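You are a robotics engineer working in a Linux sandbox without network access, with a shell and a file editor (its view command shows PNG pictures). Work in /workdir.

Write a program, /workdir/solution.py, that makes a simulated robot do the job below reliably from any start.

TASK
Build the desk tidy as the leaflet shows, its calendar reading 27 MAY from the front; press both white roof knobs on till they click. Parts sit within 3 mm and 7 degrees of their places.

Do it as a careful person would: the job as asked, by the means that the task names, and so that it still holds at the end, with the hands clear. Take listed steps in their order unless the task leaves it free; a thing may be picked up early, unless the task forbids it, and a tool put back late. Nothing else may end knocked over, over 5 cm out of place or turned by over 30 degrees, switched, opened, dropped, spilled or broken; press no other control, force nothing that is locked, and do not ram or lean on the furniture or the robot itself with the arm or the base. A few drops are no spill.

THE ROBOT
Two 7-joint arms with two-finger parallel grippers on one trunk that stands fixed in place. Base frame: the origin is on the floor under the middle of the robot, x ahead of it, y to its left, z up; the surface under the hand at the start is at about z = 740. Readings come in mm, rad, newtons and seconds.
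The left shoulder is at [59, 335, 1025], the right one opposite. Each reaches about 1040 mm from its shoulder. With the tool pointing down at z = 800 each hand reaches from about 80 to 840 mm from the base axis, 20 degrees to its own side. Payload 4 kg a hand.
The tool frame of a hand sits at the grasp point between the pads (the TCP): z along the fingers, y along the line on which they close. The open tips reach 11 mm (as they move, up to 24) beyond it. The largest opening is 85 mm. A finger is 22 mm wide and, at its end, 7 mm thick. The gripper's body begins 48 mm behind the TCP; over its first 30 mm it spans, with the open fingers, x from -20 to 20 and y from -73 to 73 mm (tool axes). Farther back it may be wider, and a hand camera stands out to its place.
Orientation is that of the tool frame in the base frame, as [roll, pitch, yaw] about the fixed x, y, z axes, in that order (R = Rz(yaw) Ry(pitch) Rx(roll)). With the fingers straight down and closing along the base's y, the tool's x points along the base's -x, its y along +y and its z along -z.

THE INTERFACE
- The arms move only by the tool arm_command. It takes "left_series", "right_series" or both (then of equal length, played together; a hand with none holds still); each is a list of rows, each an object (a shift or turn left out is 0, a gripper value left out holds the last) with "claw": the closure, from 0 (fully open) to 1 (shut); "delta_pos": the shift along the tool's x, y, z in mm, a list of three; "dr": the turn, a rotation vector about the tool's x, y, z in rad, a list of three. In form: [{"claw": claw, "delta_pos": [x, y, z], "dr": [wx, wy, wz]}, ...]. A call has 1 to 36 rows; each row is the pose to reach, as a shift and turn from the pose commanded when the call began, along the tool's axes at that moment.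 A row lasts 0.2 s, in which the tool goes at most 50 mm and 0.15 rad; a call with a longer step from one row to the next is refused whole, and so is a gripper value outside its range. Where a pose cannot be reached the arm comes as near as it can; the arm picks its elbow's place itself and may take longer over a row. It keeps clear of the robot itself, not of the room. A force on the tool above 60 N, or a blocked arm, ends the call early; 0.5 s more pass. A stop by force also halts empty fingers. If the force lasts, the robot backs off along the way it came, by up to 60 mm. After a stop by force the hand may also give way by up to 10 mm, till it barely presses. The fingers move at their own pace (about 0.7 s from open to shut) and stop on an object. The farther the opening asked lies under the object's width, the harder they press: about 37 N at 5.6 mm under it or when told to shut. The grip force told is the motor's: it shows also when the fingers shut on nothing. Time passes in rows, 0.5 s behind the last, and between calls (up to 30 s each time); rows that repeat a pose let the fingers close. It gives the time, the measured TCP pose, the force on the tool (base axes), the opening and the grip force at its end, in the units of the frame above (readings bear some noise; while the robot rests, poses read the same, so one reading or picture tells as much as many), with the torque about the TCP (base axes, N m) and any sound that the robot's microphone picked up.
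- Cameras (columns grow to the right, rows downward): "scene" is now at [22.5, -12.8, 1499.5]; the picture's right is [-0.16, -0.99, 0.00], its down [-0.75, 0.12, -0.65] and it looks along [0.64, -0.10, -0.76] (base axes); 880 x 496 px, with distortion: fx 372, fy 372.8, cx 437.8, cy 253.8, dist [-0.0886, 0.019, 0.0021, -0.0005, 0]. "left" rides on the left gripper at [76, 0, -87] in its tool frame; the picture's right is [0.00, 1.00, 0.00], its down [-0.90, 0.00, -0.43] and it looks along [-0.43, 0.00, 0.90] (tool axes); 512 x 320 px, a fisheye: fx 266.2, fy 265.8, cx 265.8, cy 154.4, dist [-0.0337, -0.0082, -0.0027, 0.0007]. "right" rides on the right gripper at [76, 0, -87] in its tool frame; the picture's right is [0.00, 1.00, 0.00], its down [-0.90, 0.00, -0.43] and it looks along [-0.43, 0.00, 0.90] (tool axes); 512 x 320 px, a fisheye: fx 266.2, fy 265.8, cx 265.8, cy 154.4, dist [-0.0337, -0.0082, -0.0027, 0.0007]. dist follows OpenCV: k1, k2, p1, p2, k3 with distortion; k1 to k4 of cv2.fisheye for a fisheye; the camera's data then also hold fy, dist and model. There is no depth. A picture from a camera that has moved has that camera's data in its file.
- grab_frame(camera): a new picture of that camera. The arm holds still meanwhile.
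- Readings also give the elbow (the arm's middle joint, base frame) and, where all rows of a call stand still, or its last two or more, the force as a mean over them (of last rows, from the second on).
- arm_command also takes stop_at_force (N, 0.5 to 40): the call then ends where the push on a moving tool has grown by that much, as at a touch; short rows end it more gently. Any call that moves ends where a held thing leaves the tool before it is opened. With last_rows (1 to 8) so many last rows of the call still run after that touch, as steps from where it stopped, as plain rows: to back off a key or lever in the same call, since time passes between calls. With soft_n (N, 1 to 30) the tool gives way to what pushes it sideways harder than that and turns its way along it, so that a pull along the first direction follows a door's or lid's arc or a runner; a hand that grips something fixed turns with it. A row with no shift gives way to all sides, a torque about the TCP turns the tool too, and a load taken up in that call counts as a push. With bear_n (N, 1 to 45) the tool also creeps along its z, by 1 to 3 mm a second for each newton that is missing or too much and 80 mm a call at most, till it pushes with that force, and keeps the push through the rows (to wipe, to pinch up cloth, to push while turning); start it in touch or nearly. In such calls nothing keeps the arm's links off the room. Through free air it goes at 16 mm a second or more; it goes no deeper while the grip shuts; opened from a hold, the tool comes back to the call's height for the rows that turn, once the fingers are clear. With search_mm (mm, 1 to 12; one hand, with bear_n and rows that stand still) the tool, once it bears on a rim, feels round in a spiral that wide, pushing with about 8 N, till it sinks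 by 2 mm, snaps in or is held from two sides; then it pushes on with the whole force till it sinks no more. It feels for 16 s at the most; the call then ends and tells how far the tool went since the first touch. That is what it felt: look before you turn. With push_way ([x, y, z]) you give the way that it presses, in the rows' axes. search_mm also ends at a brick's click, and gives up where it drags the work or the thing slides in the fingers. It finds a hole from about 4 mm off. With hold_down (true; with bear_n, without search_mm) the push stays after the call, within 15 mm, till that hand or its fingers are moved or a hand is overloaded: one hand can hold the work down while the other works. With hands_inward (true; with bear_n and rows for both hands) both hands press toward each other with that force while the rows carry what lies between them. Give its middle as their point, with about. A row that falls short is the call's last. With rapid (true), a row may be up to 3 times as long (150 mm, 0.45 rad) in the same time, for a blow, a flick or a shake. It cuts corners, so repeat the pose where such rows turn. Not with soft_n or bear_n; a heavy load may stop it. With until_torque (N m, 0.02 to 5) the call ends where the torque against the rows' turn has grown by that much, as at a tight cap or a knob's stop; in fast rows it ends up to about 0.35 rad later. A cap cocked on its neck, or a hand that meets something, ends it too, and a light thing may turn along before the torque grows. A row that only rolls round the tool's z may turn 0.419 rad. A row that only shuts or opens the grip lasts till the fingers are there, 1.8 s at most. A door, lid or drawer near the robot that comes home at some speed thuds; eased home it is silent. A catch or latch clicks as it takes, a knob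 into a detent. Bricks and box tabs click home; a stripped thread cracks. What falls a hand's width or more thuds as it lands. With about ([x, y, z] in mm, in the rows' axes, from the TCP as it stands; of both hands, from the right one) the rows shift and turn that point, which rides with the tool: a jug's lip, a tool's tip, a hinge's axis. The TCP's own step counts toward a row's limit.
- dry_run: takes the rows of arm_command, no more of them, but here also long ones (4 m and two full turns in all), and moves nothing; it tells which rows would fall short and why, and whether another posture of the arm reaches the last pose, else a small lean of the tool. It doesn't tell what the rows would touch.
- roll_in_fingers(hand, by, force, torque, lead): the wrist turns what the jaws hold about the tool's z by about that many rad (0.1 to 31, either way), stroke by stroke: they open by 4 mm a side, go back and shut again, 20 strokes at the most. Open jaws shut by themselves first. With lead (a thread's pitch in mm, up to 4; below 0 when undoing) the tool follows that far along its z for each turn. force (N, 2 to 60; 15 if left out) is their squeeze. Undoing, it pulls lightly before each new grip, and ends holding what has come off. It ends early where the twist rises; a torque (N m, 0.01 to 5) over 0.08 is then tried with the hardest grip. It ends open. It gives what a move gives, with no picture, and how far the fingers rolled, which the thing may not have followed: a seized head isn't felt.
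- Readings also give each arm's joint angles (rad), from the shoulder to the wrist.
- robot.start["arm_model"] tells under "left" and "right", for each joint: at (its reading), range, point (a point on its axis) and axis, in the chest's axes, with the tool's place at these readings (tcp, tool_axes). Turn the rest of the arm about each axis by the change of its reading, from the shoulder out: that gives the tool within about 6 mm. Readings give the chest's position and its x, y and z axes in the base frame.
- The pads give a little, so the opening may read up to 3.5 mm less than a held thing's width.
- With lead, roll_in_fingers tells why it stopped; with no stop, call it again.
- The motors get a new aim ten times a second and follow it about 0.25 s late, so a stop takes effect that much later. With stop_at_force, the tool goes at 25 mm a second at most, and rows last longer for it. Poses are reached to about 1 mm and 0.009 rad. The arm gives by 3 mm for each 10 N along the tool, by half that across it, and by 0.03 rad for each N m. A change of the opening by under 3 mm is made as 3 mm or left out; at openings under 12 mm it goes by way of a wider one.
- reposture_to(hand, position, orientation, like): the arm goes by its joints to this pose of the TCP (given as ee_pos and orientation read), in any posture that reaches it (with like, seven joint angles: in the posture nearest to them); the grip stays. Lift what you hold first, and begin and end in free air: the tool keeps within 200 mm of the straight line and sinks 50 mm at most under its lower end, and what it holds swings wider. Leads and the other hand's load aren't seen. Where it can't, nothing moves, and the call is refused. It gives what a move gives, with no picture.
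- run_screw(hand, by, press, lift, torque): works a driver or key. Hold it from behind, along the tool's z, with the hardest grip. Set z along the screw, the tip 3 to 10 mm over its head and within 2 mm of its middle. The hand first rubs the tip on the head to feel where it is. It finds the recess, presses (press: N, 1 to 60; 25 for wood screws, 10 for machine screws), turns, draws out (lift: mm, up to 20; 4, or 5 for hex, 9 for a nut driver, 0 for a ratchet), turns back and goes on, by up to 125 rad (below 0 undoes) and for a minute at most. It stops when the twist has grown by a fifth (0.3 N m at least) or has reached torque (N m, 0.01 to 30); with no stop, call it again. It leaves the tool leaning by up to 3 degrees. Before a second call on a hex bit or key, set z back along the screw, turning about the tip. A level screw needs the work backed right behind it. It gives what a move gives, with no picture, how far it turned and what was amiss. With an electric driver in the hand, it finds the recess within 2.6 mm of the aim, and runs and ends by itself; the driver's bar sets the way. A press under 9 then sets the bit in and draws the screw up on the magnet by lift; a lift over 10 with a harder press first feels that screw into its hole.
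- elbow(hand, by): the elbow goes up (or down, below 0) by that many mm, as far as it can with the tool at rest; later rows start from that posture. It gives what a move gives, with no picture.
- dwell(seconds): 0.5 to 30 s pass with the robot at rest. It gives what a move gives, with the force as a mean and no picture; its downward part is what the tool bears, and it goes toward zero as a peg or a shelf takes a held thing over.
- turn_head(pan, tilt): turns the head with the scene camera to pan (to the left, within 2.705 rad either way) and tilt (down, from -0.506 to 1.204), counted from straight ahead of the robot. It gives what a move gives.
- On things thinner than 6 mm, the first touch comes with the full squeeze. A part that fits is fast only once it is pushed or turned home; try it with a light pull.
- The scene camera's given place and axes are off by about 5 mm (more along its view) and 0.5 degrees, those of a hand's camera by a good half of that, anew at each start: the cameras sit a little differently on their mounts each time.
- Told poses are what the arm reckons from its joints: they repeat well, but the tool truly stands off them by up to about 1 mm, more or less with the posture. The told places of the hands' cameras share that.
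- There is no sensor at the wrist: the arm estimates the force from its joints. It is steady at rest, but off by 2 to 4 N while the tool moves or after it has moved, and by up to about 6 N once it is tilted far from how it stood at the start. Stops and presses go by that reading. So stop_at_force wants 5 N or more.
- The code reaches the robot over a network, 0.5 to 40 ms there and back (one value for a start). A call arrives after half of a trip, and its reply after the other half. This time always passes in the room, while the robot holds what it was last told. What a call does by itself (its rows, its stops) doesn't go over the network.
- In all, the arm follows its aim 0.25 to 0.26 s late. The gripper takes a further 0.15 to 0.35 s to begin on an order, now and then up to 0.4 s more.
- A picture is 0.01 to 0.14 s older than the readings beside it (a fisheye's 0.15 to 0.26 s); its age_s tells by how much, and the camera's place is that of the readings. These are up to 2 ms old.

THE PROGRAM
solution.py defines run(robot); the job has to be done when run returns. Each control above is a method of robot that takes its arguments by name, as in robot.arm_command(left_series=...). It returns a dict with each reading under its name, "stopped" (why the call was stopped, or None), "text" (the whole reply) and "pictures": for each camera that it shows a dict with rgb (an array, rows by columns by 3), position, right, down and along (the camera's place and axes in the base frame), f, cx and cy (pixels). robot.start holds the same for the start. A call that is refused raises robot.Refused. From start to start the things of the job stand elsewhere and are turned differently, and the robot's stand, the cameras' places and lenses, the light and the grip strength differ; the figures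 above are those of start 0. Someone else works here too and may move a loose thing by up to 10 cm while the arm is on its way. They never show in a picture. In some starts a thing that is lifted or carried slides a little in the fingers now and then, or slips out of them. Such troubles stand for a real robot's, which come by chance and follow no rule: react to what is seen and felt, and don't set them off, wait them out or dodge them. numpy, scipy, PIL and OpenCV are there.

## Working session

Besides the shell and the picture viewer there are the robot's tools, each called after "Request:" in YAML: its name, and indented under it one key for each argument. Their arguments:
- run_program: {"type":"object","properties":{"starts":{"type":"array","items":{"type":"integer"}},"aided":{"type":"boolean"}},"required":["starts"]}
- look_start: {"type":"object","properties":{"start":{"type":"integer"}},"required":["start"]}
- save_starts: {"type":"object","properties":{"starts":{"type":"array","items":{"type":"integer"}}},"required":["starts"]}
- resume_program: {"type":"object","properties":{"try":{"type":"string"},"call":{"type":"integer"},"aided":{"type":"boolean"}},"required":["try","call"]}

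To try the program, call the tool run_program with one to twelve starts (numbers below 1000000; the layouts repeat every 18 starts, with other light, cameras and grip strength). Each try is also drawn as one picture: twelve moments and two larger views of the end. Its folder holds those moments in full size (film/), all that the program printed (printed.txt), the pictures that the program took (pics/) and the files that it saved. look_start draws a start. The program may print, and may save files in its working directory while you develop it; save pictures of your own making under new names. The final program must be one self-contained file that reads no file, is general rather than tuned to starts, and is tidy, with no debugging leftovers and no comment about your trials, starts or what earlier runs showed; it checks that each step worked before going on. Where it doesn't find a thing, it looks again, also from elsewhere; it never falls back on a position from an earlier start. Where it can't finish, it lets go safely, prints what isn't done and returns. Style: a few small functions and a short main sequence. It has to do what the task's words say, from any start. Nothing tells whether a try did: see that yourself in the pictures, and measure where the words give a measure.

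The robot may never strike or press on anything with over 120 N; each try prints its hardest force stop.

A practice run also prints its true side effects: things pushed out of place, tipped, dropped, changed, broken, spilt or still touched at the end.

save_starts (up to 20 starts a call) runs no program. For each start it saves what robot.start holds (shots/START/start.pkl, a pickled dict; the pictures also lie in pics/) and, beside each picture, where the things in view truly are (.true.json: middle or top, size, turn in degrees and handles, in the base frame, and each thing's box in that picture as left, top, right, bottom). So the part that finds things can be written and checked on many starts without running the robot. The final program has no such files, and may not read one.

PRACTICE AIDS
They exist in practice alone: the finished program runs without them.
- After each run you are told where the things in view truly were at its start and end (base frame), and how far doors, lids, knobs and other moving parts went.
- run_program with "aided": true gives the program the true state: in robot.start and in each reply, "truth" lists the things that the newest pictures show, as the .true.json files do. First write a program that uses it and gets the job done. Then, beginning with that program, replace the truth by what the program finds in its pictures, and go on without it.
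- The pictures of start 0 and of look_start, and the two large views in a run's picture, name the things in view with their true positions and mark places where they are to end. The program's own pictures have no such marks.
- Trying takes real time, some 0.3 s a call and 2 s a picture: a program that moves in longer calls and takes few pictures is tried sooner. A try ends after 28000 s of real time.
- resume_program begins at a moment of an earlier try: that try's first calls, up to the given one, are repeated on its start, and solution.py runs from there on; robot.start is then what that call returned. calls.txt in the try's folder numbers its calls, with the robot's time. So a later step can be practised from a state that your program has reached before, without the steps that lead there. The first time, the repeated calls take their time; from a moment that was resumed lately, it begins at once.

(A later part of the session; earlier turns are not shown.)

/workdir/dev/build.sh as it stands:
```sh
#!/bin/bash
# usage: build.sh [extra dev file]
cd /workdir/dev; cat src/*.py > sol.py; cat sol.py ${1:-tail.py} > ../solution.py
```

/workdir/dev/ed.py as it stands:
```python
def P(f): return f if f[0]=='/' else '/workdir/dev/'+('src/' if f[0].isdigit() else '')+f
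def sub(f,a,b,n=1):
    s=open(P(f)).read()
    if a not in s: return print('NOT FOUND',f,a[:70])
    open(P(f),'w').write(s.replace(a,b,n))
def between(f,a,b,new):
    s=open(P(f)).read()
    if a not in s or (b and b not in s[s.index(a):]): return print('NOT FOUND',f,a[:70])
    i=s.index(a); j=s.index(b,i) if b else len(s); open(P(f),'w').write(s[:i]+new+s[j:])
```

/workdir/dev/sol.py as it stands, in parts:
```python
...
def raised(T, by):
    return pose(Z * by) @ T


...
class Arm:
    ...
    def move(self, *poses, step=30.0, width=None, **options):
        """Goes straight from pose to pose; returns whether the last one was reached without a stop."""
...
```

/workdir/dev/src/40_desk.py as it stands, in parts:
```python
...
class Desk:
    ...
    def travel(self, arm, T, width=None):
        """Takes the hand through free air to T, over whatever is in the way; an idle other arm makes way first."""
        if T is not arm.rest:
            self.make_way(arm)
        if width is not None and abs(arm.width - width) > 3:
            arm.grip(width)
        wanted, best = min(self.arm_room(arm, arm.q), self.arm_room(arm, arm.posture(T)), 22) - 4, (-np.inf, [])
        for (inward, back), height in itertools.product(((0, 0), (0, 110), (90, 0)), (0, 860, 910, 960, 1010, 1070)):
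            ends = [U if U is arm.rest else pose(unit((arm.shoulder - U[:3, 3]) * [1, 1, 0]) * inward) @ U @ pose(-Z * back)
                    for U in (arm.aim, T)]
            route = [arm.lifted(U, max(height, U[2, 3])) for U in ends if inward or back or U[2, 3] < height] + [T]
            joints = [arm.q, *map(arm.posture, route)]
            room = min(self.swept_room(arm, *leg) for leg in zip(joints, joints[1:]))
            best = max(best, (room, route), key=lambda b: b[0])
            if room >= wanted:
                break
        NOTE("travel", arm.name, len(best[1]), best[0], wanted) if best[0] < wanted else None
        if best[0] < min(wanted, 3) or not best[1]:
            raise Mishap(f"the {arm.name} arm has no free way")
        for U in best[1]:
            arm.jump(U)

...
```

```bash
cd /workdir/dev; python3 - <<'E'
from ed import *
sub('40_desk.py','''        if best[0] < min(wanted, 3) or not best[1]:
''','''        if best[0] < min(wanted, 3) or not best[1]:
            if arm.aim[2, 3] < 880:
                arm.move(raised(arm.aim, 25), step=5, stop_at_force=15)
''')
E
./build.sh; python3 -c "import sol"; cat t28.py | head -40; (nohup sh -c 'python3 t28.py 0 > /tmp/t28_0.txt 2>&1; python3 t28.py 1 > /tmp/t28_1.txt 2>&1' >/dev/null 2>&1 &)
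```

```text
from sv import *
import pv,glob,re,os
KNOBS={0:[(543,-436),(929,-332)],1:[(492,-516),(607,-450)],2:[(704,-537),(869,-403)],3:[(444,-147),(444,12)],4:[(515,-400),(804,-108)],5:[(539,-390),(701,-420)],6:[(575,-305),(764,-125)],7:[(531,-361),(781,-357)],8:[(805,-74),(863,-317)],9:[(444,-266),(333,-173)],10:[(664,-380),(420,-124)],11:[(596,-188),(517,-129)],12:[(1042,-431),(939,-386)],13:[(755,-122),(936,-258)],14:[(550,-345),(753,-362)],15:[(492,-377),(670,-397)],16:[(604,-212),(690,-422)],17:[(636,-342),(655,-236)]}
def parked():
    seen={}
    for r in sorted(glob.glob('/workdir/runs/0*')):
        n,k=map(int,re.findall(r'(\d+)_start(\d+)',r)[0]); fs=sorted(glob.glob(r+'/pics/*_scene.png'))
        if n>=7 and len(fs)>1: seen[k]=fs[1]
    for k in sorted(seen):
        T=[]
        for j in range(k%18,260,18):
            if os.path.exists(f'/workdir/shots/{j}'):
                t=json.load(open(f'/workdir/shots/{j}/pics/000_scene.true.json'))['things']; have={x['name'] for x in T}; T+=[x for x in t if x['name'] not in have]
        yield k,R(k%18).start,pv.picture(seen[k]),T
def report(k,d,T,loose=True):
    out=[]; ew=tr(T,'end wall')
    for n,m in NAMES.items():
        b=d.base if m=='base' else d.parts[m]; t=tr(T,n)
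        if t and (loose or m in('base','back wall')):
            e=999 if b.local is None else np.linalg.norm(b.middle[:2]-t[0]['centre'][:2])
            if e>24: out.append('%s %.0f'%(m.upper() if m in('base','back wall') else m,e))
    for xy in KNOBS[k%18]*loose:
        e=min(999 if d.parts[n].local is None else np.linalg.norm(d.parts[n].T[:2,3]-xy) for n in('left knob','right knob'))
        if e>26: out.append('knob%s'%(xy,))
    e=np.linalg.norm((d.parts['left end wall'].middle-ew[0]['centre'])[:2]) if d.rack.local is not None and ew else 999
    if e>24: out.append('RACK %.0f'%e)
    if out: print(k,k%18,*out,[None if d.parts[n].local is None else d.parts[n].T[:2,3].astype(int).tolist() for n in('left knob','right knob')],sep=' | ',flush=True)
if __name__=='__main__':
  os.makedirs('/tmp/fu',exist_ok=True)
  for i,(k,s,p,T) in enumerate(parked()):
    if i%2!=int(sys.argv[1]): continue
    d,v=view_of(s,p,True)
    if len(sys.argv)>2:
        st=pickle.load(open(f'/tmp/fu/{k}.pkl','rb')); d=pv.restored(0,k%18,st); v.camera=d.head; ok=True
    else:
        ok=find_furniture(d,v); pickle.dump(pv.state(d),open(f'/tmp/fu/{k}.pkl','wb'))
    if ok: find_loose(d,v)
    report(k,d,T); pickle.dump(pv.state(d),open(f"/tmp/fu/all{k}.pkl","wb"))
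```

Request:
run_program:
  starts: [400,401,402,403,404,405,406,407,408,409,410,411]
  aided: true

```text
start 400: the program ran to its end; ended at 1457 s after 952 calls; force stops 0; side effects: none; picture: runs/028_start400/film.png
truly, at the start (base frame, mm): desk tidy base middle [624.0, 13.0, 746.0], turned -81.0 degrees; tidy back wall middle [786.0, 60.0, 783.0], turned -78.0 degrees; tall inner wall middle [745.0, 372.0, 798.0], turned -84.0 degrees; tall inner wall middle [759.0, 246.0, 798.0], turned -84.0 degrees; end wall middle [734.0, 462.0, 783.0], turned -84.0 degrees; end wall middle [749.0, 331.0, 783.0], turned -84.0 degrees; front panel middle [646.0, 421.0, 779.0], turned 96.0 degrees; front panel middle [658.0, 321.0, 779.0], turned -84.0 degrees; pen divider middle [754.0, 287.0, 779.0], turned -84.0 degrees; pen divider middle [739.0, 418.0, 779.0], turned -84.0 degrees; little drawer middle [458.0, 14.0, 752.0], turned -85.0 degrees; calendar shelf middle [860.0, -344.0, 761.0], turned 125.0 degrees; green month bar middle [720.0, -215.0, 752.0], turned -112.0 degrees; blue month bar middle [571.0, -247.0, 752.0], turned -152.0 degrees; white month bar middle [689.0, -387.0, 752.0], turned 116.0 degrees; pink date cube middle [777.0, -490.0, 758.0], turned -145.0 degrees
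truly, at the end (base frame, mm): desk tidy base middle [578.0, 25.0, 746.0], turned -91.0 degrees; tidy back wall middle [602.0, 25.0, 784.0], turned -91.0 degrees; tall inner wall middle [578.0, 63.0, 799.0], turned -92.0 degrees; tall inner wall middle [576.0, -12.0, 799.0], turned -92.0 degrees; end wall middle [579.0, 134.0, 784.0], turned -92.0 degrees; end wall middle [575.0, -83.0, 784.0], turned -91.0 degrees; front panel middle [554.0, 107.0, 788.0], turned 89.0 degrees; front panel middle [550.0, -55.0, 788.0], turned -91.0 degrees; pen divider middle [575.0, -49.0, 788.0], turned -91.0 degrees; pen divider middle [579.0, 100.0, 788.0], turned -92.0 degrees; little drawer middle [563.0, 26.0, 765.0], turned -91.0 degrees; calendar shelf middle [569.0, 26.0, 796.0], turned -92.0 degrees; white month bar middle [546.0, 27.0, 791.0], turned -92.0 degrees; pink date cube middle [558.0, 45.0, 815.0], turned -92.0 degrees; cream date cube middle [558.0, 8.0, 815.0], turned -92.0 degrees; tidy roof middle [568.0, 26.0, 840.0], turned 89.0 degrees

start 401: the program ran to its end; ended at 1546 s after 965 calls; force stops 0; side effects: none; picture: runs/028_start401/film.png
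truly, at the start (base frame, mm): desk tidy base middle [540.0, -95.0, 746.0], turned -130.0 degrees; tidy back wall middle [740.0, -86.0, 783.0], turned -88.0 degrees; tall inner wall middle [695.0, 256.0, 798.0], turned -81.0 degrees; tall inner wall middle [715.0, 131.0, 798.0], turned -81.0 degrees; end wall middle [680.0, 345.0, 783.0], turned -81.0 degrees; end wall middle [701.0, 215.0, 783.0], turned -81.0 degrees; front panel middle [594.0, 300.0, 779.0], turned 99.0 degrees; front panel middle [610.0, 201.0, 779.0], turned -81.0 degrees; pen divider middle [709.0, 171.0, 779.0], turned -81.0 degrees; pen divider middle [687.0, 302.0, 779.0], turned -81.0 degrees; little drawer middle [544.0, -582.0, 752.0], turned -173.0 degrees; calendar shelf middle [667.0, -615.0, 757.0], turned 6.0 degrees; green month bar middle [341.0, -507.0, 746.0], turned -85.0 degrees; blue month bar middle [872.0, -293.0, 746.0], turned 180.0 degrees; white month bar middle [870.0, -524.0, 746.0], turned -17.0 degrees; pink date cube middle [409.0, -395.0, 758.0], turned -95.0 degrees
truly, at the end (base frame, mm): desk tidy base middle [484.0, 1.0, 746.0], turned -90.0 degrees; tidy back wall middle [508.0, 1.0, 784.0], turned 90.0 degrees; tall inner wall middle [483.0, 39.0, 799.0], turned -91.0 degrees; tall inner wall middle [483.0, -36.0, 799.0], turned -91.0 degrees; end wall middle [483.0, 110.0, 784.0], turned -91.0 degrees; end wall middle [482.0, -107.0, 784.0], turned -90.0 degrees; front panel middle [458.0, 82.0, 788.0], turned 90.0 degrees; front panel middle [458.0, -79.0, 788.0], turned -90.0 degrees; pen divider middle [483.0, -73.0, 788.0], turned -90.0 degrees; pen divider middle [483.0, 76.0, 788.0], turned -91.0 degrees; little drawer middle [469.0, 2.0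, 765.0], turned -91.0 degrees; calendar shelf middle [475.0, 2.0, 796.0], turned -91.0 degrees; white month bar middle [453.0, 3.0, 791.0], turned -91.0 degrees; pink date cube middle [464.0, 21.0, 815.0], turned -91.0 degrees; cream date cube middle [464.0, -16.0, 815.0], turned -91.0 degrees; tidy roof middle [474.0, 1.0, 840.0], turned 89.0 degrees

start 402: the program ran to its end; ended at 1633 s after 1006 calls; force stops 0; side effects: none; picture: runs/028_start402/film.png
truly, at the start (base frame, mm): desk tidy base middle [576.0, -10.0, 746.0], turned -167.0 degrees; tidy back wall middle [822.0, 30.0, 783.0], turned -84.0 degrees; tall inner wall middle [720.0, 350.0, 798.0], turned -120.0 degrees; tall inner wall middle [657.0, 240.0, 798.0], turned -120.0 degrees; end wall middle [766.0, 428.0, 783.0], turned -120.0 degrees; end wall middle [700.0, 314.0, 783.0], turned -120.0 degrees; front panel middle [670.0, 447.0, 779.0], turned 60.0 degrees; front panel middle [620.0, 361.0, 779.0], turned -120.0 degrees; pen divider middle [678.0, 276.0, 779.0], turned -120.0 degrees; pen divider middle [744.0, 390.0, 779.0], turned -120.0 degrees; little drawer middle [953.0, -306.0, 752.0], turned 175.0 degrees; calendar shelf middle [831.0, -474.0, 757.0], turned 97.0 degrees; green month bar middle [487.0, -294.0, 746.0], turned -14.0 degrees; blue month bar middle [742.0, 7.0, 746.0], turned -94.0 degrees; white month bar middle [556.0, -471.0, 746.0], turned 170.0 degrees; pink date cube middle [664.0, -184.0, 764.0], turned 108.0 degrees
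truly, at the end (base frame, mm): desk tidy base middle [481.0, 4.0, 746.0], turned -88.0 degrees; tidy back wall middle [505.0, 5.0, 784.0], turned 92.0 degrees; tall inner wall middle [478.0, 42.0, 799.0], turned -88.0 degrees; tall inner wall middle [481.0, -34.0, 799.0], turned -88.0 degrees; end wall middle [476.0, 113.0, 784.0], turned -88.0 degrees; end wall middle [484.0, -105.0, 784.0], turned -87.0 degrees; front panel middle [452.0, 84.0, 788.0], turned 92.0 degrees; front panel middle [458.0, -78.0, 788.0], turned -88.0 degrees; pen divider middle [483.0, -71.0, 788.0], turned -87.0 degrees; pen divider middle [477.0, 78.0, 788.0], turned 92.0 degrees; little drawer middle [466.0, 4.0, 765.0], turned -88.0 degrees; calendar shelf middle [472.0, 4.0, 796.0], turned -88.0 degrees; white month bar middle [449.0, 5.0, 791.0], turned -88.0 degrees; pink date cube middle [461.0, 22.0, 815.0], turned -88.0 degrees; cream date cube middle [462.0, -15.0, 815.0], turned -88.0 degrees; tidy roof middle [471.0, 4.0, 840.0], turned 92.0 degrees
drawer: it is not as it was
roof: there is no way to grip it as it lies

start 403: the program ran to its end; ended at 1371 s after 898 calls; force stops 0; side effects: none; picture: runs/028_start403/film.png
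truly, at the start (base frame, mm): desk tidy base middle [479.0, 92.0, 746.0], turned -177.0 degrees; tidy back wall middle [687.0, 47.0, 783.0], turned -93.0 degrees; tall inner wall middle [593.0, 407.0, 798.0], turned -64.0 degrees; tall inner wall middle [649.0, 293.0, 798.0], turned -64.0 degrees; end wall middle [554.0, 488.0, 783.0], turned -64.0 degrees; end wall middle [611.0, 370.0, 783.0], turned -64.0 degrees; front panel middle [484.0, 420.0, 779.0], turned 116.0 degrees; front panel middle [528.0, 330.0, 779.0], turned -64.0 degrees; pen divider middle [630.0, 330.0, 779.0], turned -64.0 degrees; pen divider middle [573.0, 449.0, 779.0], turned -64.0 degrees; little drawer middle [567.0, -213.0, 758.0], turned -82.0 degrees; calendar shelf middle [513.0, -37.0, 757.0], turned -161.0 degrees; green month bar middle [500.0, -470.0, 746.0], turned 113.0 degrees; blue month bar middle [531.0, -137.0, 752.0], turned -1.0 degrees; white month bar middle [725.0, -264.0, 749.0], turned -4.0 degrees; pink date cube middle [416.0, -337.0, 761.0], turned 34.0 degrees
truly, at the end (base frame, mm): desk tidy base middle [409.0, 68.0, 746.0], turned -98.0 degrees; tidy back wall middle [433.0, 64.0, 784.0], turned -98.0 degrees; tall inner wall middle [413.0, 106.0, 799.0], turned -99.0 degrees; tall inner wall middle [403.0, 31.0, 799.0], turned -99.0 degrees; end wall middle [424.0, 176.0, 784.0], turned -99.0 degrees; end wall middle [393.0, -39.0, 784.0], turned -98.0 degrees; front panel middle [395.0, 152.0, 788.0], turned 82.0 degrees; front panel middle [372.0, -8.0, 788.0], turned -98.0 degrees; pen divider middle [397.0, -6.0, 788.0], turned -98.0 degrees; pen divider middle [419.0, 142.0, 788.0], turned -99.0 degrees; little drawer middle [394.0, 71.0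, 765.0], turned -98.0 degrees; calendar shelf middle [400.0, 70.0, 796.0], turned -98.0 degrees; white month bar middle [378.0, 72.0, 791.0], turned -99.0 degrees; pink date cube middle [392.0, 90.0, 815.0], turned -98.0 degrees; cream date cube middle [387.0, 53.0, 815.0], turned -99.0 degrees; tidy roof middle [399.0, 70.0, 840.0], turned -98.0 degrees

start 404: the program ran to its end; ended at 1430 s after 908 calls; force stops 0; side effects: none; picture: runs/028_start404/film.png
truly, at the start (base frame, mm): desk tidy base middle [472.0, 37.0, 746.0], turned -138.0 degrees; tidy back wall middle [728.0, 64.0, 783.0], turned -88.0 degrees; tall inner wall middle [572.0, 398.0, 798.0], turned -107.0 degrees; tall inner wall middle [535.0, 277.0, 798.0], turned -107.0 degrees; end wall middle [599.0, 485.0, 783.0], turned -107.0 degrees; end wall middle [560.0, 359.0, 783.0], turned -107.0 degrees; front panel middle [502.0, 482.0, 779.0], turned 73.0 degrees; front panel middle [472.0, 387.0, 779.0], turned -107.0 degrees; pen divider middle [547.0, 317.0, 779.0], turned -107.0 degrees; pen divider middle [586.0, 443.0, 779.0], turned -107.0 degrees; little drawer middle [627.0, -247.0, 758.0], turned -155.0 degrees; calendar shelf middle [498.0, -448.0, 757.0], turned -11.0 degrees; green month bar middle [744.0, -415.0, 746.0], turned 107.0 degrees; blue month bar middle [446.0, -255.0, 746.0], turned -55.0 degrees; white month bar middle [496.0, -327.0, 749.0], turned -157.0 degrees; pink date cube middle [564.0, -124.0, 764.0], turned 33.0 degrees
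truly, at the end (base frame, mm): desk tidy base middle [460.0, 26.0, 746.0], turned -99.0 degrees; tidy back wall middle [484.0, 22.0, 784.0], turned 81.0 degrees; tall inner wall middle [465.0, 63.0, 799.0], turned -99.0 degrees; tall inner wall middle [454.0, -11.0, 799.0], turned -99.0 degrees; end wall middle [476.0, 133.0, 784.0], turned -99.0 degrees; end wall middle [443.0, -81.0, 784.0], turned -98.0 degrees; front panel middle [447.0, 110.0, 788.0], turned 82.0 degrees; front panel middle [423.0, -50.0, 788.0], turned -98.0 degrees; pen divider middle [448.0, -48.0, 788.0], turned -98.0 degrees; pen divider middle [471.0, 100.0, 788.0], turned -99.0 degrees; little drawer middle [445.0, 28.0, 765.0], turned -99.0 degrees; calendar shelf middle [452.0, 27.0, 796.0], turned -99.0 degrees; white month bar middle [429.0, 30.0, 791.0], turned -98.0 degrees; pink date cube middle [444.0, 47.0, 815.0], turned -98.0 degrees; cream date cube middle [438.0, 11.0, 815.0], turned -99.0 degrees; tidy roof middle [450.0, 28.0, 840.0], turned 81.0 degrees

start 405: the program ran to its end; ended at 1622 s after 1049 calls; force stops 0; side effects: none; picture: runs/028_start405/film.png
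truly, at the start (base frame, mm): desk tidy base middle [551.0, 13.0, 746.0], turned -90.0 degrees; tidy back wall middle [662.0, -5.0, 783.0], turned -96.0 degrees; tall inner wall middle [661.0, 347.0, 798.0], turned -86.0 degrees; tall inner wall middle [669.0, 221.0, 798.0], turned -86.0 degrees; end wall middle [655.0, 438.0, 783.0], turned -86.0 degrees; end wall middle [663.0, 306.0, 783.0], turned -86.0 degrees; front panel middle [565.0, 401.0, 779.0], turned 94.0 degrees; front panel middle [572.0, 301.0, 779.0], turned -86.0 degrees; pen divider middle [666.0, 262.0, 779.0], turned -86.0 degrees; pen divider middle [658.0, 394.0, 779.0], turned -86.0 degrees; little drawer middle [373.0, -62.0, 752.0], turned 46.0 degrees; calendar shelf middle [845.0, -239.0, 757.0], turned -82.0 degrees; green month bar middle [404.0, -191.0, 746.0], turned 153.0 degrees; blue month bar middle [429.0, 19.0, 746.0], turned -7.0 degrees; white month bar middle [553.0, -216.0, 752.0], turned 156.0 degrees; pink date cube middle [684.0, -477.0, 758.0], turned -95.0 degrees
truly, at the end (base frame, mm): desk tidy base middle [551.0, 13.0, 746.0], turned -90.0 degrees; tidy back wall middle [575.0, 13.0, 784.0], turned -90.0 degrees; tall inner wall middle [551.0, 50.0, 799.0], turned -90.0 degrees; tall inner wall middle [550.0, -25.0, 799.0], turned -90.0 degrees; end wall middle [551.0, 121.0, 784.0], turned -91.0 degrees; end wall middle [550.0, -96.0, 784.0], turned -90.0 degrees; front panel middle [525.0, 94.0, 788.0], turned 90.0 degrees; front panel middle [525.0, -68.0, 788.0], turned -90.0 degrees; pen divider middle [550.0, -62.0, 788.0], turned -89.0 degrees; pen divider middle [551.0, 87.0, 788.0], turned -91.0 degrees; little drawer middle [536.0, 13.0, 765.0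], turned -91.0 degrees; calendar shelf middle [543.0, 12.0, 796.0], turned -90.0 degrees; white month bar middle [520.0, 11.0, 791.0], turned -90.0 degrees; pink date cube middle [531.0, 32.0, 815.0], turned -90.0 degrees; cream date cube middle [532.0, -6.0, 815.0], turned -90.0 degrees; tidy roof middle [542.0, 13.0, 840.0], turned -90.0 degrees
drawer: it is not as it was
shelf: the fingers missed it
shelf: it does not go in

start 406: the program ran to its end; ended at 1773 s after 985 calls; force stops 0; side effects: none; picture: runs/028_start406/film.png
truly, at the start (base frame, mm): desk tidy base middle [360.0, 64.0, 746.0], turned 12.0 degrees; tidy back wall middle [666.0, -59.0, 783.0], turned -67.0 degrees; tall inner wall middle [516.0, 313.0, 798.0], turned -105.0 degrees; tall inner wall middle [484.0, 191.0, 798.0], turned -105.0 degrees; end wall middle [539.0, 401.0, 783.0], turned -105.0 degrees; end wall middle [505.0, 274.0, 783.0], turned -105.0 degrees; front panel middle [442.0, 395.0, 779.0], turned 75.0 degrees; front panel middle [417.0, 298.0, 779.0], turned -105.0 degrees; pen divider middle [494.0, 231.0, 779.0], turned -105.0 degrees; pen divider middle [528.0, 359.0, 779.0], turned -105.0 degrees; little drawer middle [683.0, -483.0, 758.0], turned -25.0 degrees; calendar shelf middle [491.0, -82.0, 757.0], turned -6.0 degrees; green month bar middle [368.0, -192.0, 746.0], turned -117.0 degrees; blue month bar middle [554.0, -36.0, 746.0], turned -91.0 degrees; white month bar middle [587.0, -408.0, 752.0], turned 17.0 degrees; pink date cube middle [482.0, -271.0, 763.0], turned 35.0 degrees
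truly, at the end (base frame, mm): desk tidy base middle [360.0, 15.0, 746.0], turned -98.0 degrees; tidy back wall middle [355.0, 12.0, 756.0], turned -95.0 degrees; tall inner wall middle [260.0, 65.0, 778.0], turned -99.0 degrees; tall inner wall middle [251.0, -11.0, 778.0], turned -93.0 degrees; end wall middle [286.0, 137.0, 778.0], turned -98.0 degrees; end wall middle [258.0, -82.0, 778.0], turned -95.0 degrees; front panel middle [278.0, 110.0, 753.0], turned 82.0 degrees; front panel middle [257.0, -54.0, 753.0], turned -95.0 degrees; pen divider middle [253.0, -48.0, 778.0], turned -95.0 degrees; pen divider middle [278.0, 104.0, 778.0], turned -99.0 degrees; little drawer middle [373.0, -332.0, 752.0], turned 90.0 degrees; calendar shelf middle [491.0, -82.0, 757.0], turned -6.0 degrees; green month bar middle [368.0, -192.0, 746.0], turned -117.0 degrees; blue month bar middle [554.0, -36.0, 746.0], turned -91.0 degrees; white month bar middle [587.0, -408.0, 752.0], turned 17.0 degrees; pink date cube middle [482.0, -271.0, 763.0], turned 35.0 degrees
drawer: the tidy is no longer where it was; trying again
drawer: the tidy is no longer where it was; trying again
drawer: it slipped out of the fingers
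drawer: it slipped out of the fingers
drawer: the tidy is no longer where it was; trying again
drawer: the tidy is no longer where it was; trying again
drawer: the tidy is no longer where it was
drawer: the tidy is no longer where it was; trying again
drawer: the tidy is no longer where it was; trying again
drawer: the tidy is no longer where it was
drawer: the tidy is no longer where it was; trying again
drawer: the tidy is no longer where it was; trying again
drawer: the tidy is no longer where it was
drawer: the tidy is no longer where it was; trying again
drawer: the tidy is no longer where it was; trying again
drawer: the tidy is no longer where it was
drawer: the tidy is no longer where it was; trying again
drawer: it slipped out of the fingers
drawer: the tidy is no longer where it was; trying again
drawer: the tidy is no longer where it was; trying again
drawer: the tidy is no longer where it was
drawer: the tidy is no longer where it was; trying again
drawer: the tidy is no longer where it was; trying again
drawer: the tidy is no longer where it was
drawer: the tidy is no longer where it was; trying again
drawer: the tidy is no longer where it was; trying again
drawer: the tidy is no longer where it was
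Stopped: the drawer would not go in its place
Not done: drawer, shelf, green bar, blue bar, white bar, pink cube, cream cube, roof, left knob, right knob, flower

start 407: the program ran to its end; ended at 1484 s after 938 calls; force stops 0; side effects: none; picture: runs/028_start407/film.png
truly, at the start (base frame, mm): desk tidy base middle [449.0, 39.0, 746.0], turned 11.0 degrees; tidy back wall middle [725.0, -15.0, 783.0], turned -91.0 degrees; tall inner wall middle [601.0, 304.0, 798.0], turned -110.0 degrees; tall inner wall middle [558.0, 185.0, 798.0], turned -110.0 degrees; end wall middle [632.0, 390.0, 783.0], turned -110.0 degrees; end wall middle [587.0, 265.0, 783.0], turned -110.0 degrees; front panel middle [534.0, 392.0, 779.0], turned 70.0 degrees; front panel middle [501.0, 297.0, 779.0], turned -110.0 degrees; pen divider middle [572.0, 224.0, 779.0], turned -110.0 degrees; pen divider middle [617.0, 348.0, 779.0], turned -110.0 degrees; little drawer middle [887.0, -513.0, 752.0], turned -25.0 degrees; calendar shelf middle [664.0, -470.0, 761.0], turned -8.0 degrees; green month bar middle [362.0, -221.0, 746.0], turned 81.0 degrees; blue month bar middle [576.0, -78.0, 746.0], turned 2.0 degrees; white month bar middle [639.0, -265.0, 752.0], turned -168.0 degrees; pink date cube middle [479.0, -432.0, 758.0], turned 133.0 degrees
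truly, at the end (base frame, mm): desk tidy base middle [437.0, 17.0, 746.0], turned -89.0 degrees; tidy back wall middle [461.0, 17.0, 784.0], turned 91.0 degrees; tall inner wall middle [436.0, 54.0, 799.0], turned -89.0 degrees; tall inner wall middle [437.0, -21.0, 799.0], turned -90.0 degrees; end wall middle [435.0, 125.0, 784.0], turned -90.0 degrees; end wall middle [437.0, -92.0, 784.0], turned -89.0 degrees; front panel middle [410.0, 98.0, 788.0], turned 91.0 degrees; front panel middle [412.0, -64.0, 788.0], turned -89.0 degrees; pen divider middle [437.0, -58.0, 788.0], turned -89.0 degrees; pen divider middle [435.0, 91.0, 788.0], turned -90.0 degrees; little drawer middle [422.0, 17.0, 765.0], turned -89.0 degrees; calendar shelf middle [428.0, 17.0, 796.0], turned -89.0 degrees; white month bar middle [405.0, 17.0, 791.0], turned -90.0 degrees; pink date cube middle [417.0, 36.0, 815.0], turned -90.0 degrees; cream date cube middle [418.0, -2.0, 815.0], turned -90.0 degrees; tidy roof middle [427.0, 17.0, 840.0], turned 90.0 degrees

start 408: the program ran to its end; ended at 1309 s after 802 calls; force stops 0; side effects: none; picture: runs/028_start408/film.png
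truly, at the start (base frame, mm): desk tidy base middle [572.0, -19.0, 746.0], turned -30.0 degrees; tidy back wall middle [809.0, 41.0, 783.0], turned -81.0 degrees; tall inner wall middle [684.0, 307.0, 798.0], turned -89.0 degrees; tall inner wall middle [686.0, 181.0, 798.0], turned -89.0 degrees; end wall middle [682.0, 398.0, 783.0], turned -89.0 degrees; end wall middle [685.0, 266.0, 783.0], turned -89.0 degrees; front panel middle [590.0, 365.0, 779.0], turned 91.0 degrees; front panel middle [593.0, 265.0, 779.0], turned -89.0 degrees; pen divider middle [686.0, 222.0, 779.0], turned -89.0 degrees; pen divider middle [683.0, 354.0, 779.0], turned -89.0 degrees; little drawer middle [751.0, -388.0, 758.0], turned -20.0 degrees; calendar shelf middle [560.0, -210.0, 757.0], turned -133.0 degrees; green month bar middle [668.0, -377.0, 752.0], turned -52.0 degrees; blue month bar middle [445.0, -353.0, 746.0], turned -146.0 degrees; white month bar middle [541.0, -392.0, 746.0], turned -121.0 degrees; pink date cube middle [754.0, -573.0, 758.0], turned 32.0 degrees
truly, at the end (base frame, mm): desk tidy base middle [476.0, 4.0, 746.0], turned -90.0 degrees; tidy back wall middle [501.0, 5.0, 784.0], turned -90.0 degrees; tall inner wall middle [476.0, 42.0, 799.0], turned -90.0 degrees; tall inner wall middle [476.0, -33.0, 799.0], turned -90.0 degrees; end wall middle [475.0, 113.0, 784.0], turned -90.0 degrees; end wall middle [476.0, -104.0, 784.0], turned -90.0 degrees; front panel middle [450.0, 85.0, 788.0], turned 90.0 degrees; front panel middle [451.0, -76.0, 788.0], turned -90.0 degrees; pen divider middle [476.0, -70.0, 788.0], turned -90.0 degrees; pen divider middle [475.0, 79.0, 788.0], turned -90.0 degrees; little drawer middle [461.0, 5.0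, 765.0], turned -90.0 degrees; calendar shelf middle [468.0, 4.0, 796.0], turned -90.0 degrees; green month bar middle [470.0, 4.0, 791.0], turned 90.0 degrees; blue month bar middle [458.0, 5.0, 791.0], turned -90.0 degrees; white month bar middle [445.0, 4.0, 791.0], turned -90.0 degrees; pink date cube middle [481.0, -237.0, 758.0], turned -135.0 degrees
Stopped: the pink cube is not to be found
Not done: pink cube, cream cube, roof, left knob, right knob, flower

start 409: the program ran to its end; ended at 1770 s after 1061 calls; force stops 0; side effects: none; picture: runs/028_start409/film.png
truly, at the start (base frame, mm): desk tidy base middle [629.0, 85.0, 746.0], turned 94.0 degrees; tidy back wall middle [763.0, 78.0, 783.0], turned -89.0 degrees; tall inner wall middle [698.0, 402.0, 798.0], turned -104.0 degrees; tall inner wall middle [668.0, 279.0, 798.0], turned -104.0 degrees; end wall middle [720.0, 490.0, 783.0], turned -104.0 degrees; end wall middle [688.0, 362.0, 783.0], turned -104.0 degrees; front panel middle [623.0, 482.0, 779.0], turned 76.0 degrees; front panel middle [599.0, 385.0, 779.0], turned -104.0 degrees; pen divider middle [678.0, 319.0, 779.0], turned -104.0 degrees; pen divider middle [709.0, 448.0, 779.0], turned -104.0 degrees; little drawer middle [718.0, -460.0, 752.0], turned 2.0 degrees; calendar shelf middle [490.0, -256.0, 757.0], turned -7.0 degrees; green month bar middle [461.0, 54.0, 746.0], turned -67.0 degrees; blue month bar middle [395.0, -107.0, 746.0], turned -179.0 degrees; white month bar middle [822.0, -270.0, 752.0], turned -124.0 degrees; pink date cube middle [511.0, -463.0, 758.0], turned -171.0 degrees
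truly, at the end (base frame, mm): desk tidy base middle [546.0, 85.0, 746.0], turned -86.0 degrees; tidy back wall middle [570.0, 87.0, 784.0], turned 94.0 degrees; tall inner wall middle [543.0, 123.0, 799.0], turned -86.0 degrees; tall inner wall middle [548.0, 48.0, 799.0], turned -87.0 degrees; end wall middle [538.0, 194.0, 784.0], turned -87.0 degrees; end wall middle [553.0, -23.0, 784.0], turned -86.0 degrees; front panel middle [515.0, 165.0, 788.0], turned 94.0 degrees; front panel middle [526.0, 3.0, 788.0], turned -86.0 degrees; pen divider middle [551.0, 11.0, 788.0], turned -86.0 degrees; pen divider middle [540.0, 160.0, 788.0], turned -86.0 degrees; little drawer middle [533.0, 85.0, 765.0], turned -86.0 degrees; calendar shelf middle [538.0, 85.0, 796.0], turned -86.0 degrees; white month bar middle [515.0, 84.0, 791.0], turned -86.0 degrees; pink date cube middle [526.0, 103.0, 815.0], turned -87.0 degrees; cream date cube middle [527.0, 66.0, 815.0], turned -87.0 degrees; tidy roof middle [537.0, 85.0, 840.0], turned -86.0 degrees
drawer: it is not as it was
roof: there is no way to grip it as it lies

start 410: the program ran to its end; ended at 1555 s after 992 calls; force stops 0; side effects: none; picture: runs/028_start410/film.png
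truly, at the start (base frame, mm): desk tidy base middle [455.0, 4.0, 746.0], turned -88.0 degrees; tidy back wall middle [690.0, 98.0, 783.0], turned -95.0 degrees; tall inner wall middle [523.0, 333.0, 798.0], turned -81.0 degrees; tall inner wall middle [543.0, 208.0, 798.0], turned -81.0 degrees; end wall middle [509.0, 422.0, 783.0], turned -81.0 degrees; end wall middle [530.0, 292.0, 783.0], turned -81.0 degrees; front panel middle [423.0, 377.0, 779.0], turned 99.0 degrees; front panel middle [439.0, 279.0, 779.0], turned -81.0 degrees; pen divider middle [537.0, 249.0, 779.0], turned -81.0 degrees; pen divider middle [516.0, 379.0, 779.0], turned -81.0 degrees; little drawer middle [564.0, 67.0, 752.0], turned 158.0 degrees; calendar shelf middle [622.0, -414.0, 763.0], turned -1.0 degrees; green month bar middle [402.0, -448.0, 746.0], turned 92.0 degrees; blue month bar middle [663.0, -305.0, 752.0], turned -12.0 degrees; white month bar middle [413.0, -341.0, 746.0], turned 177.0 degrees; pink date cube middle [349.0, -145.0, 758.0], turned 75.0 degrees
truly, at the end (base frame, mm): desk tidy base middle [456.0, 4.0, 746.0], turned -87.0 degrees; tidy back wall middle [480.0, 5.0, 784.0], turned -87.0 degrees; tall inner wall middle [453.0, 42.0, 799.0], turned -88.0 degrees; tall inner wall middle [456.0, -34.0, 799.0], turned -88.0 degrees; end wall middle [450.0, 112.0, 784.0], turned -88.0 degrees; end wall middle [460.0, -104.0, 784.0], turned -87.0 degrees; front panel middle [426.0, 84.0, 788.0], turned 92.0 degrees; front panel middle [434.0, -78.0, 788.0], turned -87.0 degrees; pen divider middle [458.0, -70.0, 788.0], turned -87.0 degrees; pen divider middle [451.0, 79.0, 788.0], turned -88.0 degrees; little drawer middle [441.0, 3.0, 765.0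], turned -88.0 degrees; calendar shelf middle [447.0, 4.0, 796.0], turned -87.0 degrees; white month bar middle [424.0, 3.0, 791.0], turned -87.0 degrees; pink date cube middle [436.0, 22.0, 815.0], turned -88.0 degrees; cream date cube middle [437.0, -15.0, 815.0], turned -88.0 degrees; tidy roof middle [446.0, 3.0, 840.0], turned -88.0 degrees
white bar: it does not go in
white bar: it is not as it was

start 411: the program ran to its end; ended at 1730 s after 1074 calls; force stops 0; side effects: none; picture: runs/028_start411/film.png
truly, at the start (base frame, mm): desk tidy base middle [565.0, 50.0, 746.0], turned -180.0 degrees; tidy back wall middle [758.0, -20.0, 783.0], turned -82.0 degrees; tall inner wall middle [764.0, 288.0, 798.0], turned -98.0 degrees; tall inner wall middle [746.0, 163.0, 798.0], turned -98.0 degrees; end wall middle [777.0, 378.0, 783.0], turned -98.0 degrees; end wall middle [759.0, 247.0, 783.0], turned -98.0 degrees; front panel middle [682.0, 360.0, 779.0], turned 82.0 degrees; front panel middle [668.0, 261.0, 779.0], turned -98.0 degrees; pen divider middle [752.0, 204.0, 779.0], turned -98.0 degrees; pen divider middle [771.0, 334.0, 779.0], turned -98.0 degrees; little drawer middle [466.0, -162.0, 752.0], turned -173.0 degrees; calendar shelf middle [657.0, -548.0, 757.0], turned 118.0 degrees; green month bar middle [706.0, -182.0, 746.0], turned -7.0 degrees; blue month bar middle [630.0, -128.0, 746.0], turned 64.0 degrees; white month bar middle [698.0, -384.0, 752.0], turned -154.0 degrees; pink date cube middle [842.0, -372.0, 762.0], turned 78.0 degrees
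truly, at the end (base frame, mm): desk tidy base middle [483.0, 39.0, 746.0], turned -90.0 degrees; tidy back wall middle [507.0, 38.0, 784.0], turned 90.0 degrees; tall inner wall middle [482.0, 76.0, 799.0], turned -91.0 degrees; tall inner wall middle [481.0, 1.0, 799.0], turned -90.0 degrees; end wall middle [483.0, 147.0, 784.0], turned -91.0 degrees; end wall middle [481.0, -70.0, 784.0], turned -90.0 degrees; front panel middle [457.0, 120.0, 788.0], turned 89.0 degrees; front panel middle [456.0, -42.0, 788.0], turned -90.0 degrees; pen divider middle [481.0, -36.0, 788.0], turned -90.0 degrees; pen divider middle [483.0, 113.0, 788.0], turned -91.0 degrees; little drawer middle [468.0, 39.0, 765.0], turned -91.0 degrees; calendar shelf middle [474.0, 38.0, 796.0], turned -91.0 degrees; white month bar middle [451.0, 39.0, 791.0], turned -90.0 degrees; pink date cube middle [463.0, 58.0, 815.0], turned -91.0 degrees; cream date cube middle [463.0, 20.0, 815.0], turned -91.0 degrees; tidy roof middle [472.0, 38.0, 840.0], turned -91.0 degrees
right divider: it slipped out of the fingers
shelf: it does not go in
```

```bash
cd /workdir/dev; cat /tmp/t28_0.txt /tmp/t28_1.txt; cat lg.sh; grep -n "=====" ../runs/028_start406/log.txt | head -20; ./lg.sh 028 406 "right divider" "shelf" | head -70
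```

```text
34 | 16 | knob(690, -422) | [[595, -202], [665, -401]]
33 | 15 | white bar 29 | [[502, -390], [687, -409]]
407 | 11 | shelf 24 | [[605, -205], [527, -145]]
409 | 13 | blue bar 369 | [[750, -117], [932, -256]]
411 | 15 | knob(670, -397) | [[488, -377], [900, -409]]
#!/bin/bash
# lg.sh run start from [to-pattern]
sed -n "/===== $3/,/${4:-END real}/p" /workdir/runs/$(printf %03d $1)_start$2/log.txt | grep -v "${X:- tidy \| shares \| side }" | sed 's/stopped in row \([0-9]*\).*/STOP\1/; s/stopped.*: the held.*/LEFT/; s/  */ /g' | cut -c1-140
7:35@98 ===== back wall
23:85@168 ===== left tall wall
39:134@231 ===== right tall wall
50:176@288 ===== left end wall
61:216@348 ===== right end wall
72:256@405 ===== left front panel
83:294@464 ===== right front panel
94:334@523 ===== left divider
105:375@581 ===== right divider
116:415@641 ===== drawer./lg.sh: line 3: printf: 028: invalid octal number
sed: can't read /workdir/runs/002_start406/log.txt: No such file or directory
```

```bash
cd /workdir/dev; ./lg.sh 028 408 "pink cube" | cut -c1-200 | head -70; cat rp.py
```

```text
# replay of a recorded run: rp(run, start, upto) -> module, locals of the innermost frames
import sys, pickle, importlib.util, glob, cv2, numpy as np, io, types, os
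sys.path.insert(0,'/workdir/dev')
np.set_printoptions(precision=2,suppress=True,linewidth=200)
class Refused(Exception): pass
class Stop(BaseException): pass
def folder(r,k): return f'/workdir/runs/{r:03d}_start{k}'
def load(r,k): return pickle.load(open(folder(r,k)+'/rec.pkl','rb'))
def dec(rep):
    if isinstance(rep,str): return rep
    rep=dict(rep); rep['pictures']={n:dict(p,rgb=cv2.imdecode(np.frombuffer(p['rgb'],np.uint8),1)) for n,p in rep.get('pictures',{}).items()}; return rep
class Replay:
    Refused=Refused
    def __init__(s,r,k,upto):
        s.start,s.rec=load(r,k); s.i=0; s.upto=upto
    def __getattr__(s,name):
        def call(**kw):
            if s.i>=s.upto or s.i>=len(s.rec):
                f=sys._getframe(1); s.frames={}
                while f: s.frames.setdefault(f.f_code.co_name,dict(f.f_locals)); f=f.f_back
                s.next=(name,kw); raise Stop
            n,k0,rep=s.rec[s.i]; s.i+=1
            assert n==name,(s.i,n,name)
            if isinstance(rep,str): raise Refused(rep)
            return dec(rep)
        return call
def rp(r,k,upto=1e9,own=True,verbose=False):
    spec=importlib.util.spec_from_file_location('runsol',folder(r,k)+'/solution.py' if own else '/workdir/solution.py'); m=importlib.util.module_from_spec(spec); sys.modules['runsol']=m; spec.loader.exec_module(m)
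    R=Replay(r,k,upto)
    m.NOTE=lambda *w: print(R.i,*map(m._fmt,w)) if verbose else None
    try: m._run(R)
    except Stop: pass
    return m,R
def module(path,name='runsol'):
    spec=importlib.util.spec_from_file_location(name,path); m=importlib.util.module_from_spec(spec); sys.modules[name]=m; spec.loader.exec_module(m); return m
def at(r,k,name,upto=1e9,own=True,verbose=False):
    """the desk as it was when that part's turn came"""
    m=module(folder(r,k)+'/solution.py' if own else '/workdir/solution.py'); R=Replay(r,k,upto)
    states,old=pickle.load(open(folder(r,k)+'/states.pkl','rb')); n,state=states[name]
    last=[c[2] for c in R.rec[:n] if not isinstance(c[2],str) and 'left_ee_pos' in c[2]][-1]
    fake=types.SimpleNamespace(dwell=lambda seconds:last)
    d=m._restore(fake,state,old[1] if old else R.start); d.robot=R; R.i=n
    for a in d.arms: a.robot=R
    m.NOTE=lambda *w: print(R.i,*map(m._fmt,w)) if verbose else None
    return m,R,d
def go(m,d,name):
    try: m._install(d,d.parts[name])
    except Stop: pass
    except m.Trouble as e: print('Trouble',e)
def pic(r,k,i,rec={}):
    if (r,k) not in rec: rec[r,k]=load(r,k)[1]
    return list(dec(rec[r,k][i][2])['pictures'].values())[0]
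def calls(r,k,a,b,thing='zzz'):
    for i,(n,kw,rep) in list(enumerate(load(r,k)[1]))[a:b]:
        if isinstance(rep,str): print(i,n,'REFUSED',rep,kw); continue
        h=kw.get('hand') or kw.get('camera') or ([x[:-7] for x in kw if x.endswith('_series')] or [''])[0]
        s=''
        if h in('left','right') and h+'_ee_pos' in rep: s='%s %s w%.1f F%s'%(np.array(rep[h+'_ee_pos']),np.degrees(rep[h+'_orientation']).round(1),rep[h+'_grip_width'],np.array(rep[h+'_contact_force']))
        print(i,n,h,len(kw.get(h+'_series',[])) or '',s,(rep.get('stopped') or '')[:14],*[(t['centre'],t['yaw'],t.get('tilt')) for t in rep.get('truth',[]) if thing in t['name']],rep.get('time_s',''))
if __name__=='__main__':
    calls(*map(int,sys.argv[1:5]),*sys.argv[5:])./lg.sh: line 3: printf: 028: invalid octal number
sed: can't read /workdir/runs/002_start408/log.txt: No such file or directory
```

```bash
cd /workdir/dev; sed -n 1,135p ../runs/028_start406/log.txt | grep -v "settle\|prints" | cut -c1-150 | sed -n '1,30p;95,135p'
```

```text
19@61 tidy 0.87 [0.9] [360.42  64.14 753.02] 12.05
19@61 tidy 0.72 [0.7] [360.42  64.14 753.03] -167.95
19@61 mount left 5 [ 2.5  -2.48 -1.73  0.48 -0.11 -0.16]
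35@98 tidy 0.86 [0.9] [360.23  64.37 753.03] 11.72
35@98 tidy 0.70 [0.7] [360.23  64.36 753.03] -168.27
35@98 mount right 5 [-2.23 -3.37  1.29  0.26  0.21  0.04]
35@98 ===== back wall
41@103 plan back wall right slack 0.00 w 6 final True tilts [0. 0.]
47@114 grip 6 5.90
55@122 tidy 0.95 [0.9] [360.53  64.34 753.97] 11.73
59@129 tidy 0.94 [0.9] [360.47  64.28 753.84] 11.69
61@130 held [0.4  0.63 0.63] 0.93 [-1.59 -1.76  0.09  0.34 -0.07 -0.59]
63@135 lower (0,0) 0.07 [ 0.8 -0.9  7.1] None
69@140 tidy 0.95 [0.9] [360.47  64.05 753.  ] 11.76
71@142 SITS back wall 0.81 [ 1.35  0.89 -0.    0.72  0.65  0.04]
71@142 drag 13 gaps [25, 48, 35, 34, 28] [360.47  16.05 261.76]
71@142 dragging left 15 15 -29.76
76@156 grip 6 5.90
85@168 tidy 0.93 [1.  0.9] [359.61  15.73 752.37] -97.83
85@168 drag 1 gaps [28] [359.61  15.73 -97.83]
85@168 ===== left tall wall
91@175 plan left tall wall left slack 0.00 w 6 final True tilts [0. 0.]
97@186 grip 6 5.90
107@198 tidy 0.84 [0.8 0.8] [359.9   15.6  752.41] -97.69
111@206 tidy 0.86 [0.9 0.8] [359.8   15.68 752.51] -97.72
113@207 held [0.45 0.56 0.54] 0.87 [ 1.59 -1.93 -0.1  -0.2   0.39  2.08]
116@209 tidy 0.86 [0.9 0.9] [359.99  15.62 752.71] -97.78
118@210 held [0.53 0.55 0.55] 0.86 [ 0.  0. -0. -0.  0.  0.]
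120@217 lower (0,0) 36.29 [ 0.9  1.  -0.4] stopped in row 26 (left hand): the force on the tool changed by as much as was asked; the commanded pose no
122@218 tidy 0.89 [0.9 0.9] [359.92  15.62 752.57] -97.70
407@634 lower (0,0) 1.49 [1.7 2.7 5.3] None
413@640 tidy 0.81 [1.  0.8 0.7 0.8 0.7 0.8 0.8 1.  0.7] [359.41  16.19 752.46] -97.71
415@641 SITS right divider 0.77 [-0.51  0.2  -0.3   0.09  0.45  0.03]
415@641 ===== drawer
422@651 plan drawer right slack 0.00 w 63 final True tilts [15. 15.]
428@673 grip 63 63.20
438@690 tidy 0.15 [0.6 0.2 0.1 0.1 0.2 0.1 0.1 0.1 0.1 0.1] [359.39  16.38 755.  ] -97.58
438@690 tidy 0.10 [0.  0.  0.1 0.1 0.1 0.1 0.2 0.1 0.2 0.2] [335.08  21.94 754.07] -102.17
438@690 tidy 0.15 [0.6 0.2 0.1 0.1 0.1 0.1 0.1 0.1 0.1 0.2] [358.74  11.5  754.81] -97.64
438@690 tidy 0.15 [0.6 0.2 0.1 0.  0.1 0.2 0.1 0.1 0.1 0.1] [360.31  20.56 753.85] -97.75
438@690 tidy 0.08 [0.1 0.2 0.1 0.1 0.1 0.  0.1 0.1 0.  0.1] [365.9   15.89 753.87] -97.92
438@690 tidy 0.10 [0.  0.1 0.1 0.1 0.1 0.1 0.1 0.1 0.1 0.2] [352.11  18.45 753.25] -97.82
449@721 tidy 0.13 [0.1 0.1 0.2 0.1 0.1 0.2 0.1 0.1 0.2 0.2] [285.35  24.84 752.94] -93.36
449@721 tidy 0.17 [0.2 0.1 0.2 0.2 0.2 0.3 0.1 0.1 0.1 0.2] [266.8   31.71 752.34] -99.48
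449@721 tidy 0.12 [0.1 0.1 0.2 0.2 0.1 0.  0.1 0.1 0.2 0.1] [285.58  19.26 753.55] -92.92
449@721 tidy 0.15 [0.1 0.1 0.2 0.1 0.1 0.3 0.1 0.1 0.1 0.4] [287.57  30.42 753.08] -93.50
449@721 tidy 0.13 [0.  0.1 0.2 0.2 0.1 0.1 0.1 0.1 0.2 0.2] [291.84  24.13 752.68] -93.58
449@721 tidy 0.13 [0.  0.1 0.1 0.1 0.2 0.2 0.1 0.1 0.2 0.2] [280.46  25.05 752.96] -94.17
460@750 tidy 0.18 [0.  0.1 0.1 0.2 0.3 0.2 0.1 0.1 0.4 0.2] [289.63  25.47 748.68] -97.85
460@750 tidy 0.18 [0.2 0.2 0.2 0.1 0.4 0.3 0.1 0.1 0.2 0.3] [269.08  31.53 751.99] -98.76
460@750 tidy 0.13 [0.  0.1 0.1 0.1 0.3 0.  0.1 0.1 0.2 0.1] [288.38  20.82 753.35] -99.11
```

```bash
cd /workdir/dev; ./lg.sh 28 408 "pink cube" | head -60
```

```text
654@1027 ===== pink cube
665@1047 settle pink cube 0.78 0.75 0.45 [ 754. -572.22 757.98] [ 0. -0. 1.]
665@1047 prints pink cube 1.27 0.57 0
665@1047 plan pink cube right slack 0.00 w 36.00 final False tilts [20. 20.]
668@1053 settle pink cube 0.83 0.77 0.44 [ 754.06 -572.2 757.98] [-0. 0. 1.]
671@1057 grip 36.00 36.00
678@1073 held [0.35 0.78 0.79] 0.11 [ 1.31 1.02 -0.15 0.01 0.04 -0.07]
690@1084 settle pink cube 0.72 0.55 0.06 [ 480.36 -236.11 757.97] [0. 0. 1.]
690@1084 promise 0.19 [ 479.74 -239.34 761. ]
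693@1088 locate 0.11
696@1091 promise 0.06 [ 479.74 -239.34 761. ]
699@1096 promise 0.09 [ 479.74 -239.34 761. ]
702@1101 promise 0.14 [ 479.74 -236.34 761. ]
705@1106 locate 0.00
708@1110 promise 0.07 [ 479.74 -236.34 761. ]
711@1114 promise 0.06 [ 479.74 -236.34 761. ]
714@1116 promise 0.06 [ 479.74 -236.34 761. ]
717@1120 promise 0.06 [ 479.74 -236.34 761. ]
720@1123 promise 0.06 [ 479.74 -236.34 761. ]
723@1126 promise 0.06 [ 479.74 -236.34 761. ]
726@1136 promise 0.05 [ 479.74 -236.34 761. ]
729@1140 promise 0.05 [ 479.74 -236.34 761. ]
732@1144 promise 0.05 [ 479.74 -236.34 761. ]
736@1155 promise 0.06 [467.74 21.66 761. ]
739@1158 promise 0.06 [467.74 21.66 761. ]
742@1161 promise 0.06 [467.74 21.66 761. ]
745@1164 promise 0.06 [467.74 21.66 761. ]
748@1167 promise 0.06 [467.74 21.66 761. ]
751@1170 promise 0.06 [467.74 21.66 761. ]
751@1170 promise 0.06 [467.74 21.66 761. ]
751@1170 promise 0.05 [488.74 57.66 761. ]
754@1178 locate 0.68
757@1191 locate 0.50
760@1197 locate 0.55
760@1197 settle pink cube 0.48 0.41 0.12 [489.41 50.54 801.11] [ 0.42 -0.43 0.8 ]
765@1216 locate 0.55
765@1216 settle pink cube 0.48 0.38 0.15 [489.56 52.57 801.12] [ 0.42 -0.43 0.8 ]
765@1216 promise 0.09 [452.74 54.66 761. ]
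768@1226 locate 0.46
771@1234 locate 0.54
776@1251 locate 0.47
776@1251 settle pink cube 0.33 0.28 0.14 [480.22 31.12 799.88] [ 0.61 -0.79 0.11]
779@1262 locate 0.38
779@1262 settle pink cube 0.44 0.40 0.13 [480.19 28.16 790.89] [ 0.26 -0.77 0.59]
779@1262 promise 0.14 [ 503.74 -212.34 761. ]
783@1273 locate 0.03
783@1273 promise 0.10 [ 479.74 -236.34 761. ]
786@1276 locate 0.00
786@1276 promise 0.10 [479.74 -29.34 761. ]
786@1276 promise 0.09 [482.74 -59.34 761. ]
789@1280 locate 0.04
789@1280 promise 0.08 [464.74 6.66 761. ]
789@1280 promise 0.07 [452.74 54.66 761. ]
792@1286 locate 0.24
795@1294 locate 0.19
798@1299 locate 0.09
798@1299 promise 0.12 [500.74 18.66 761. ]
801@1304 locate 0.06
802@1309 END real 1879.97
```

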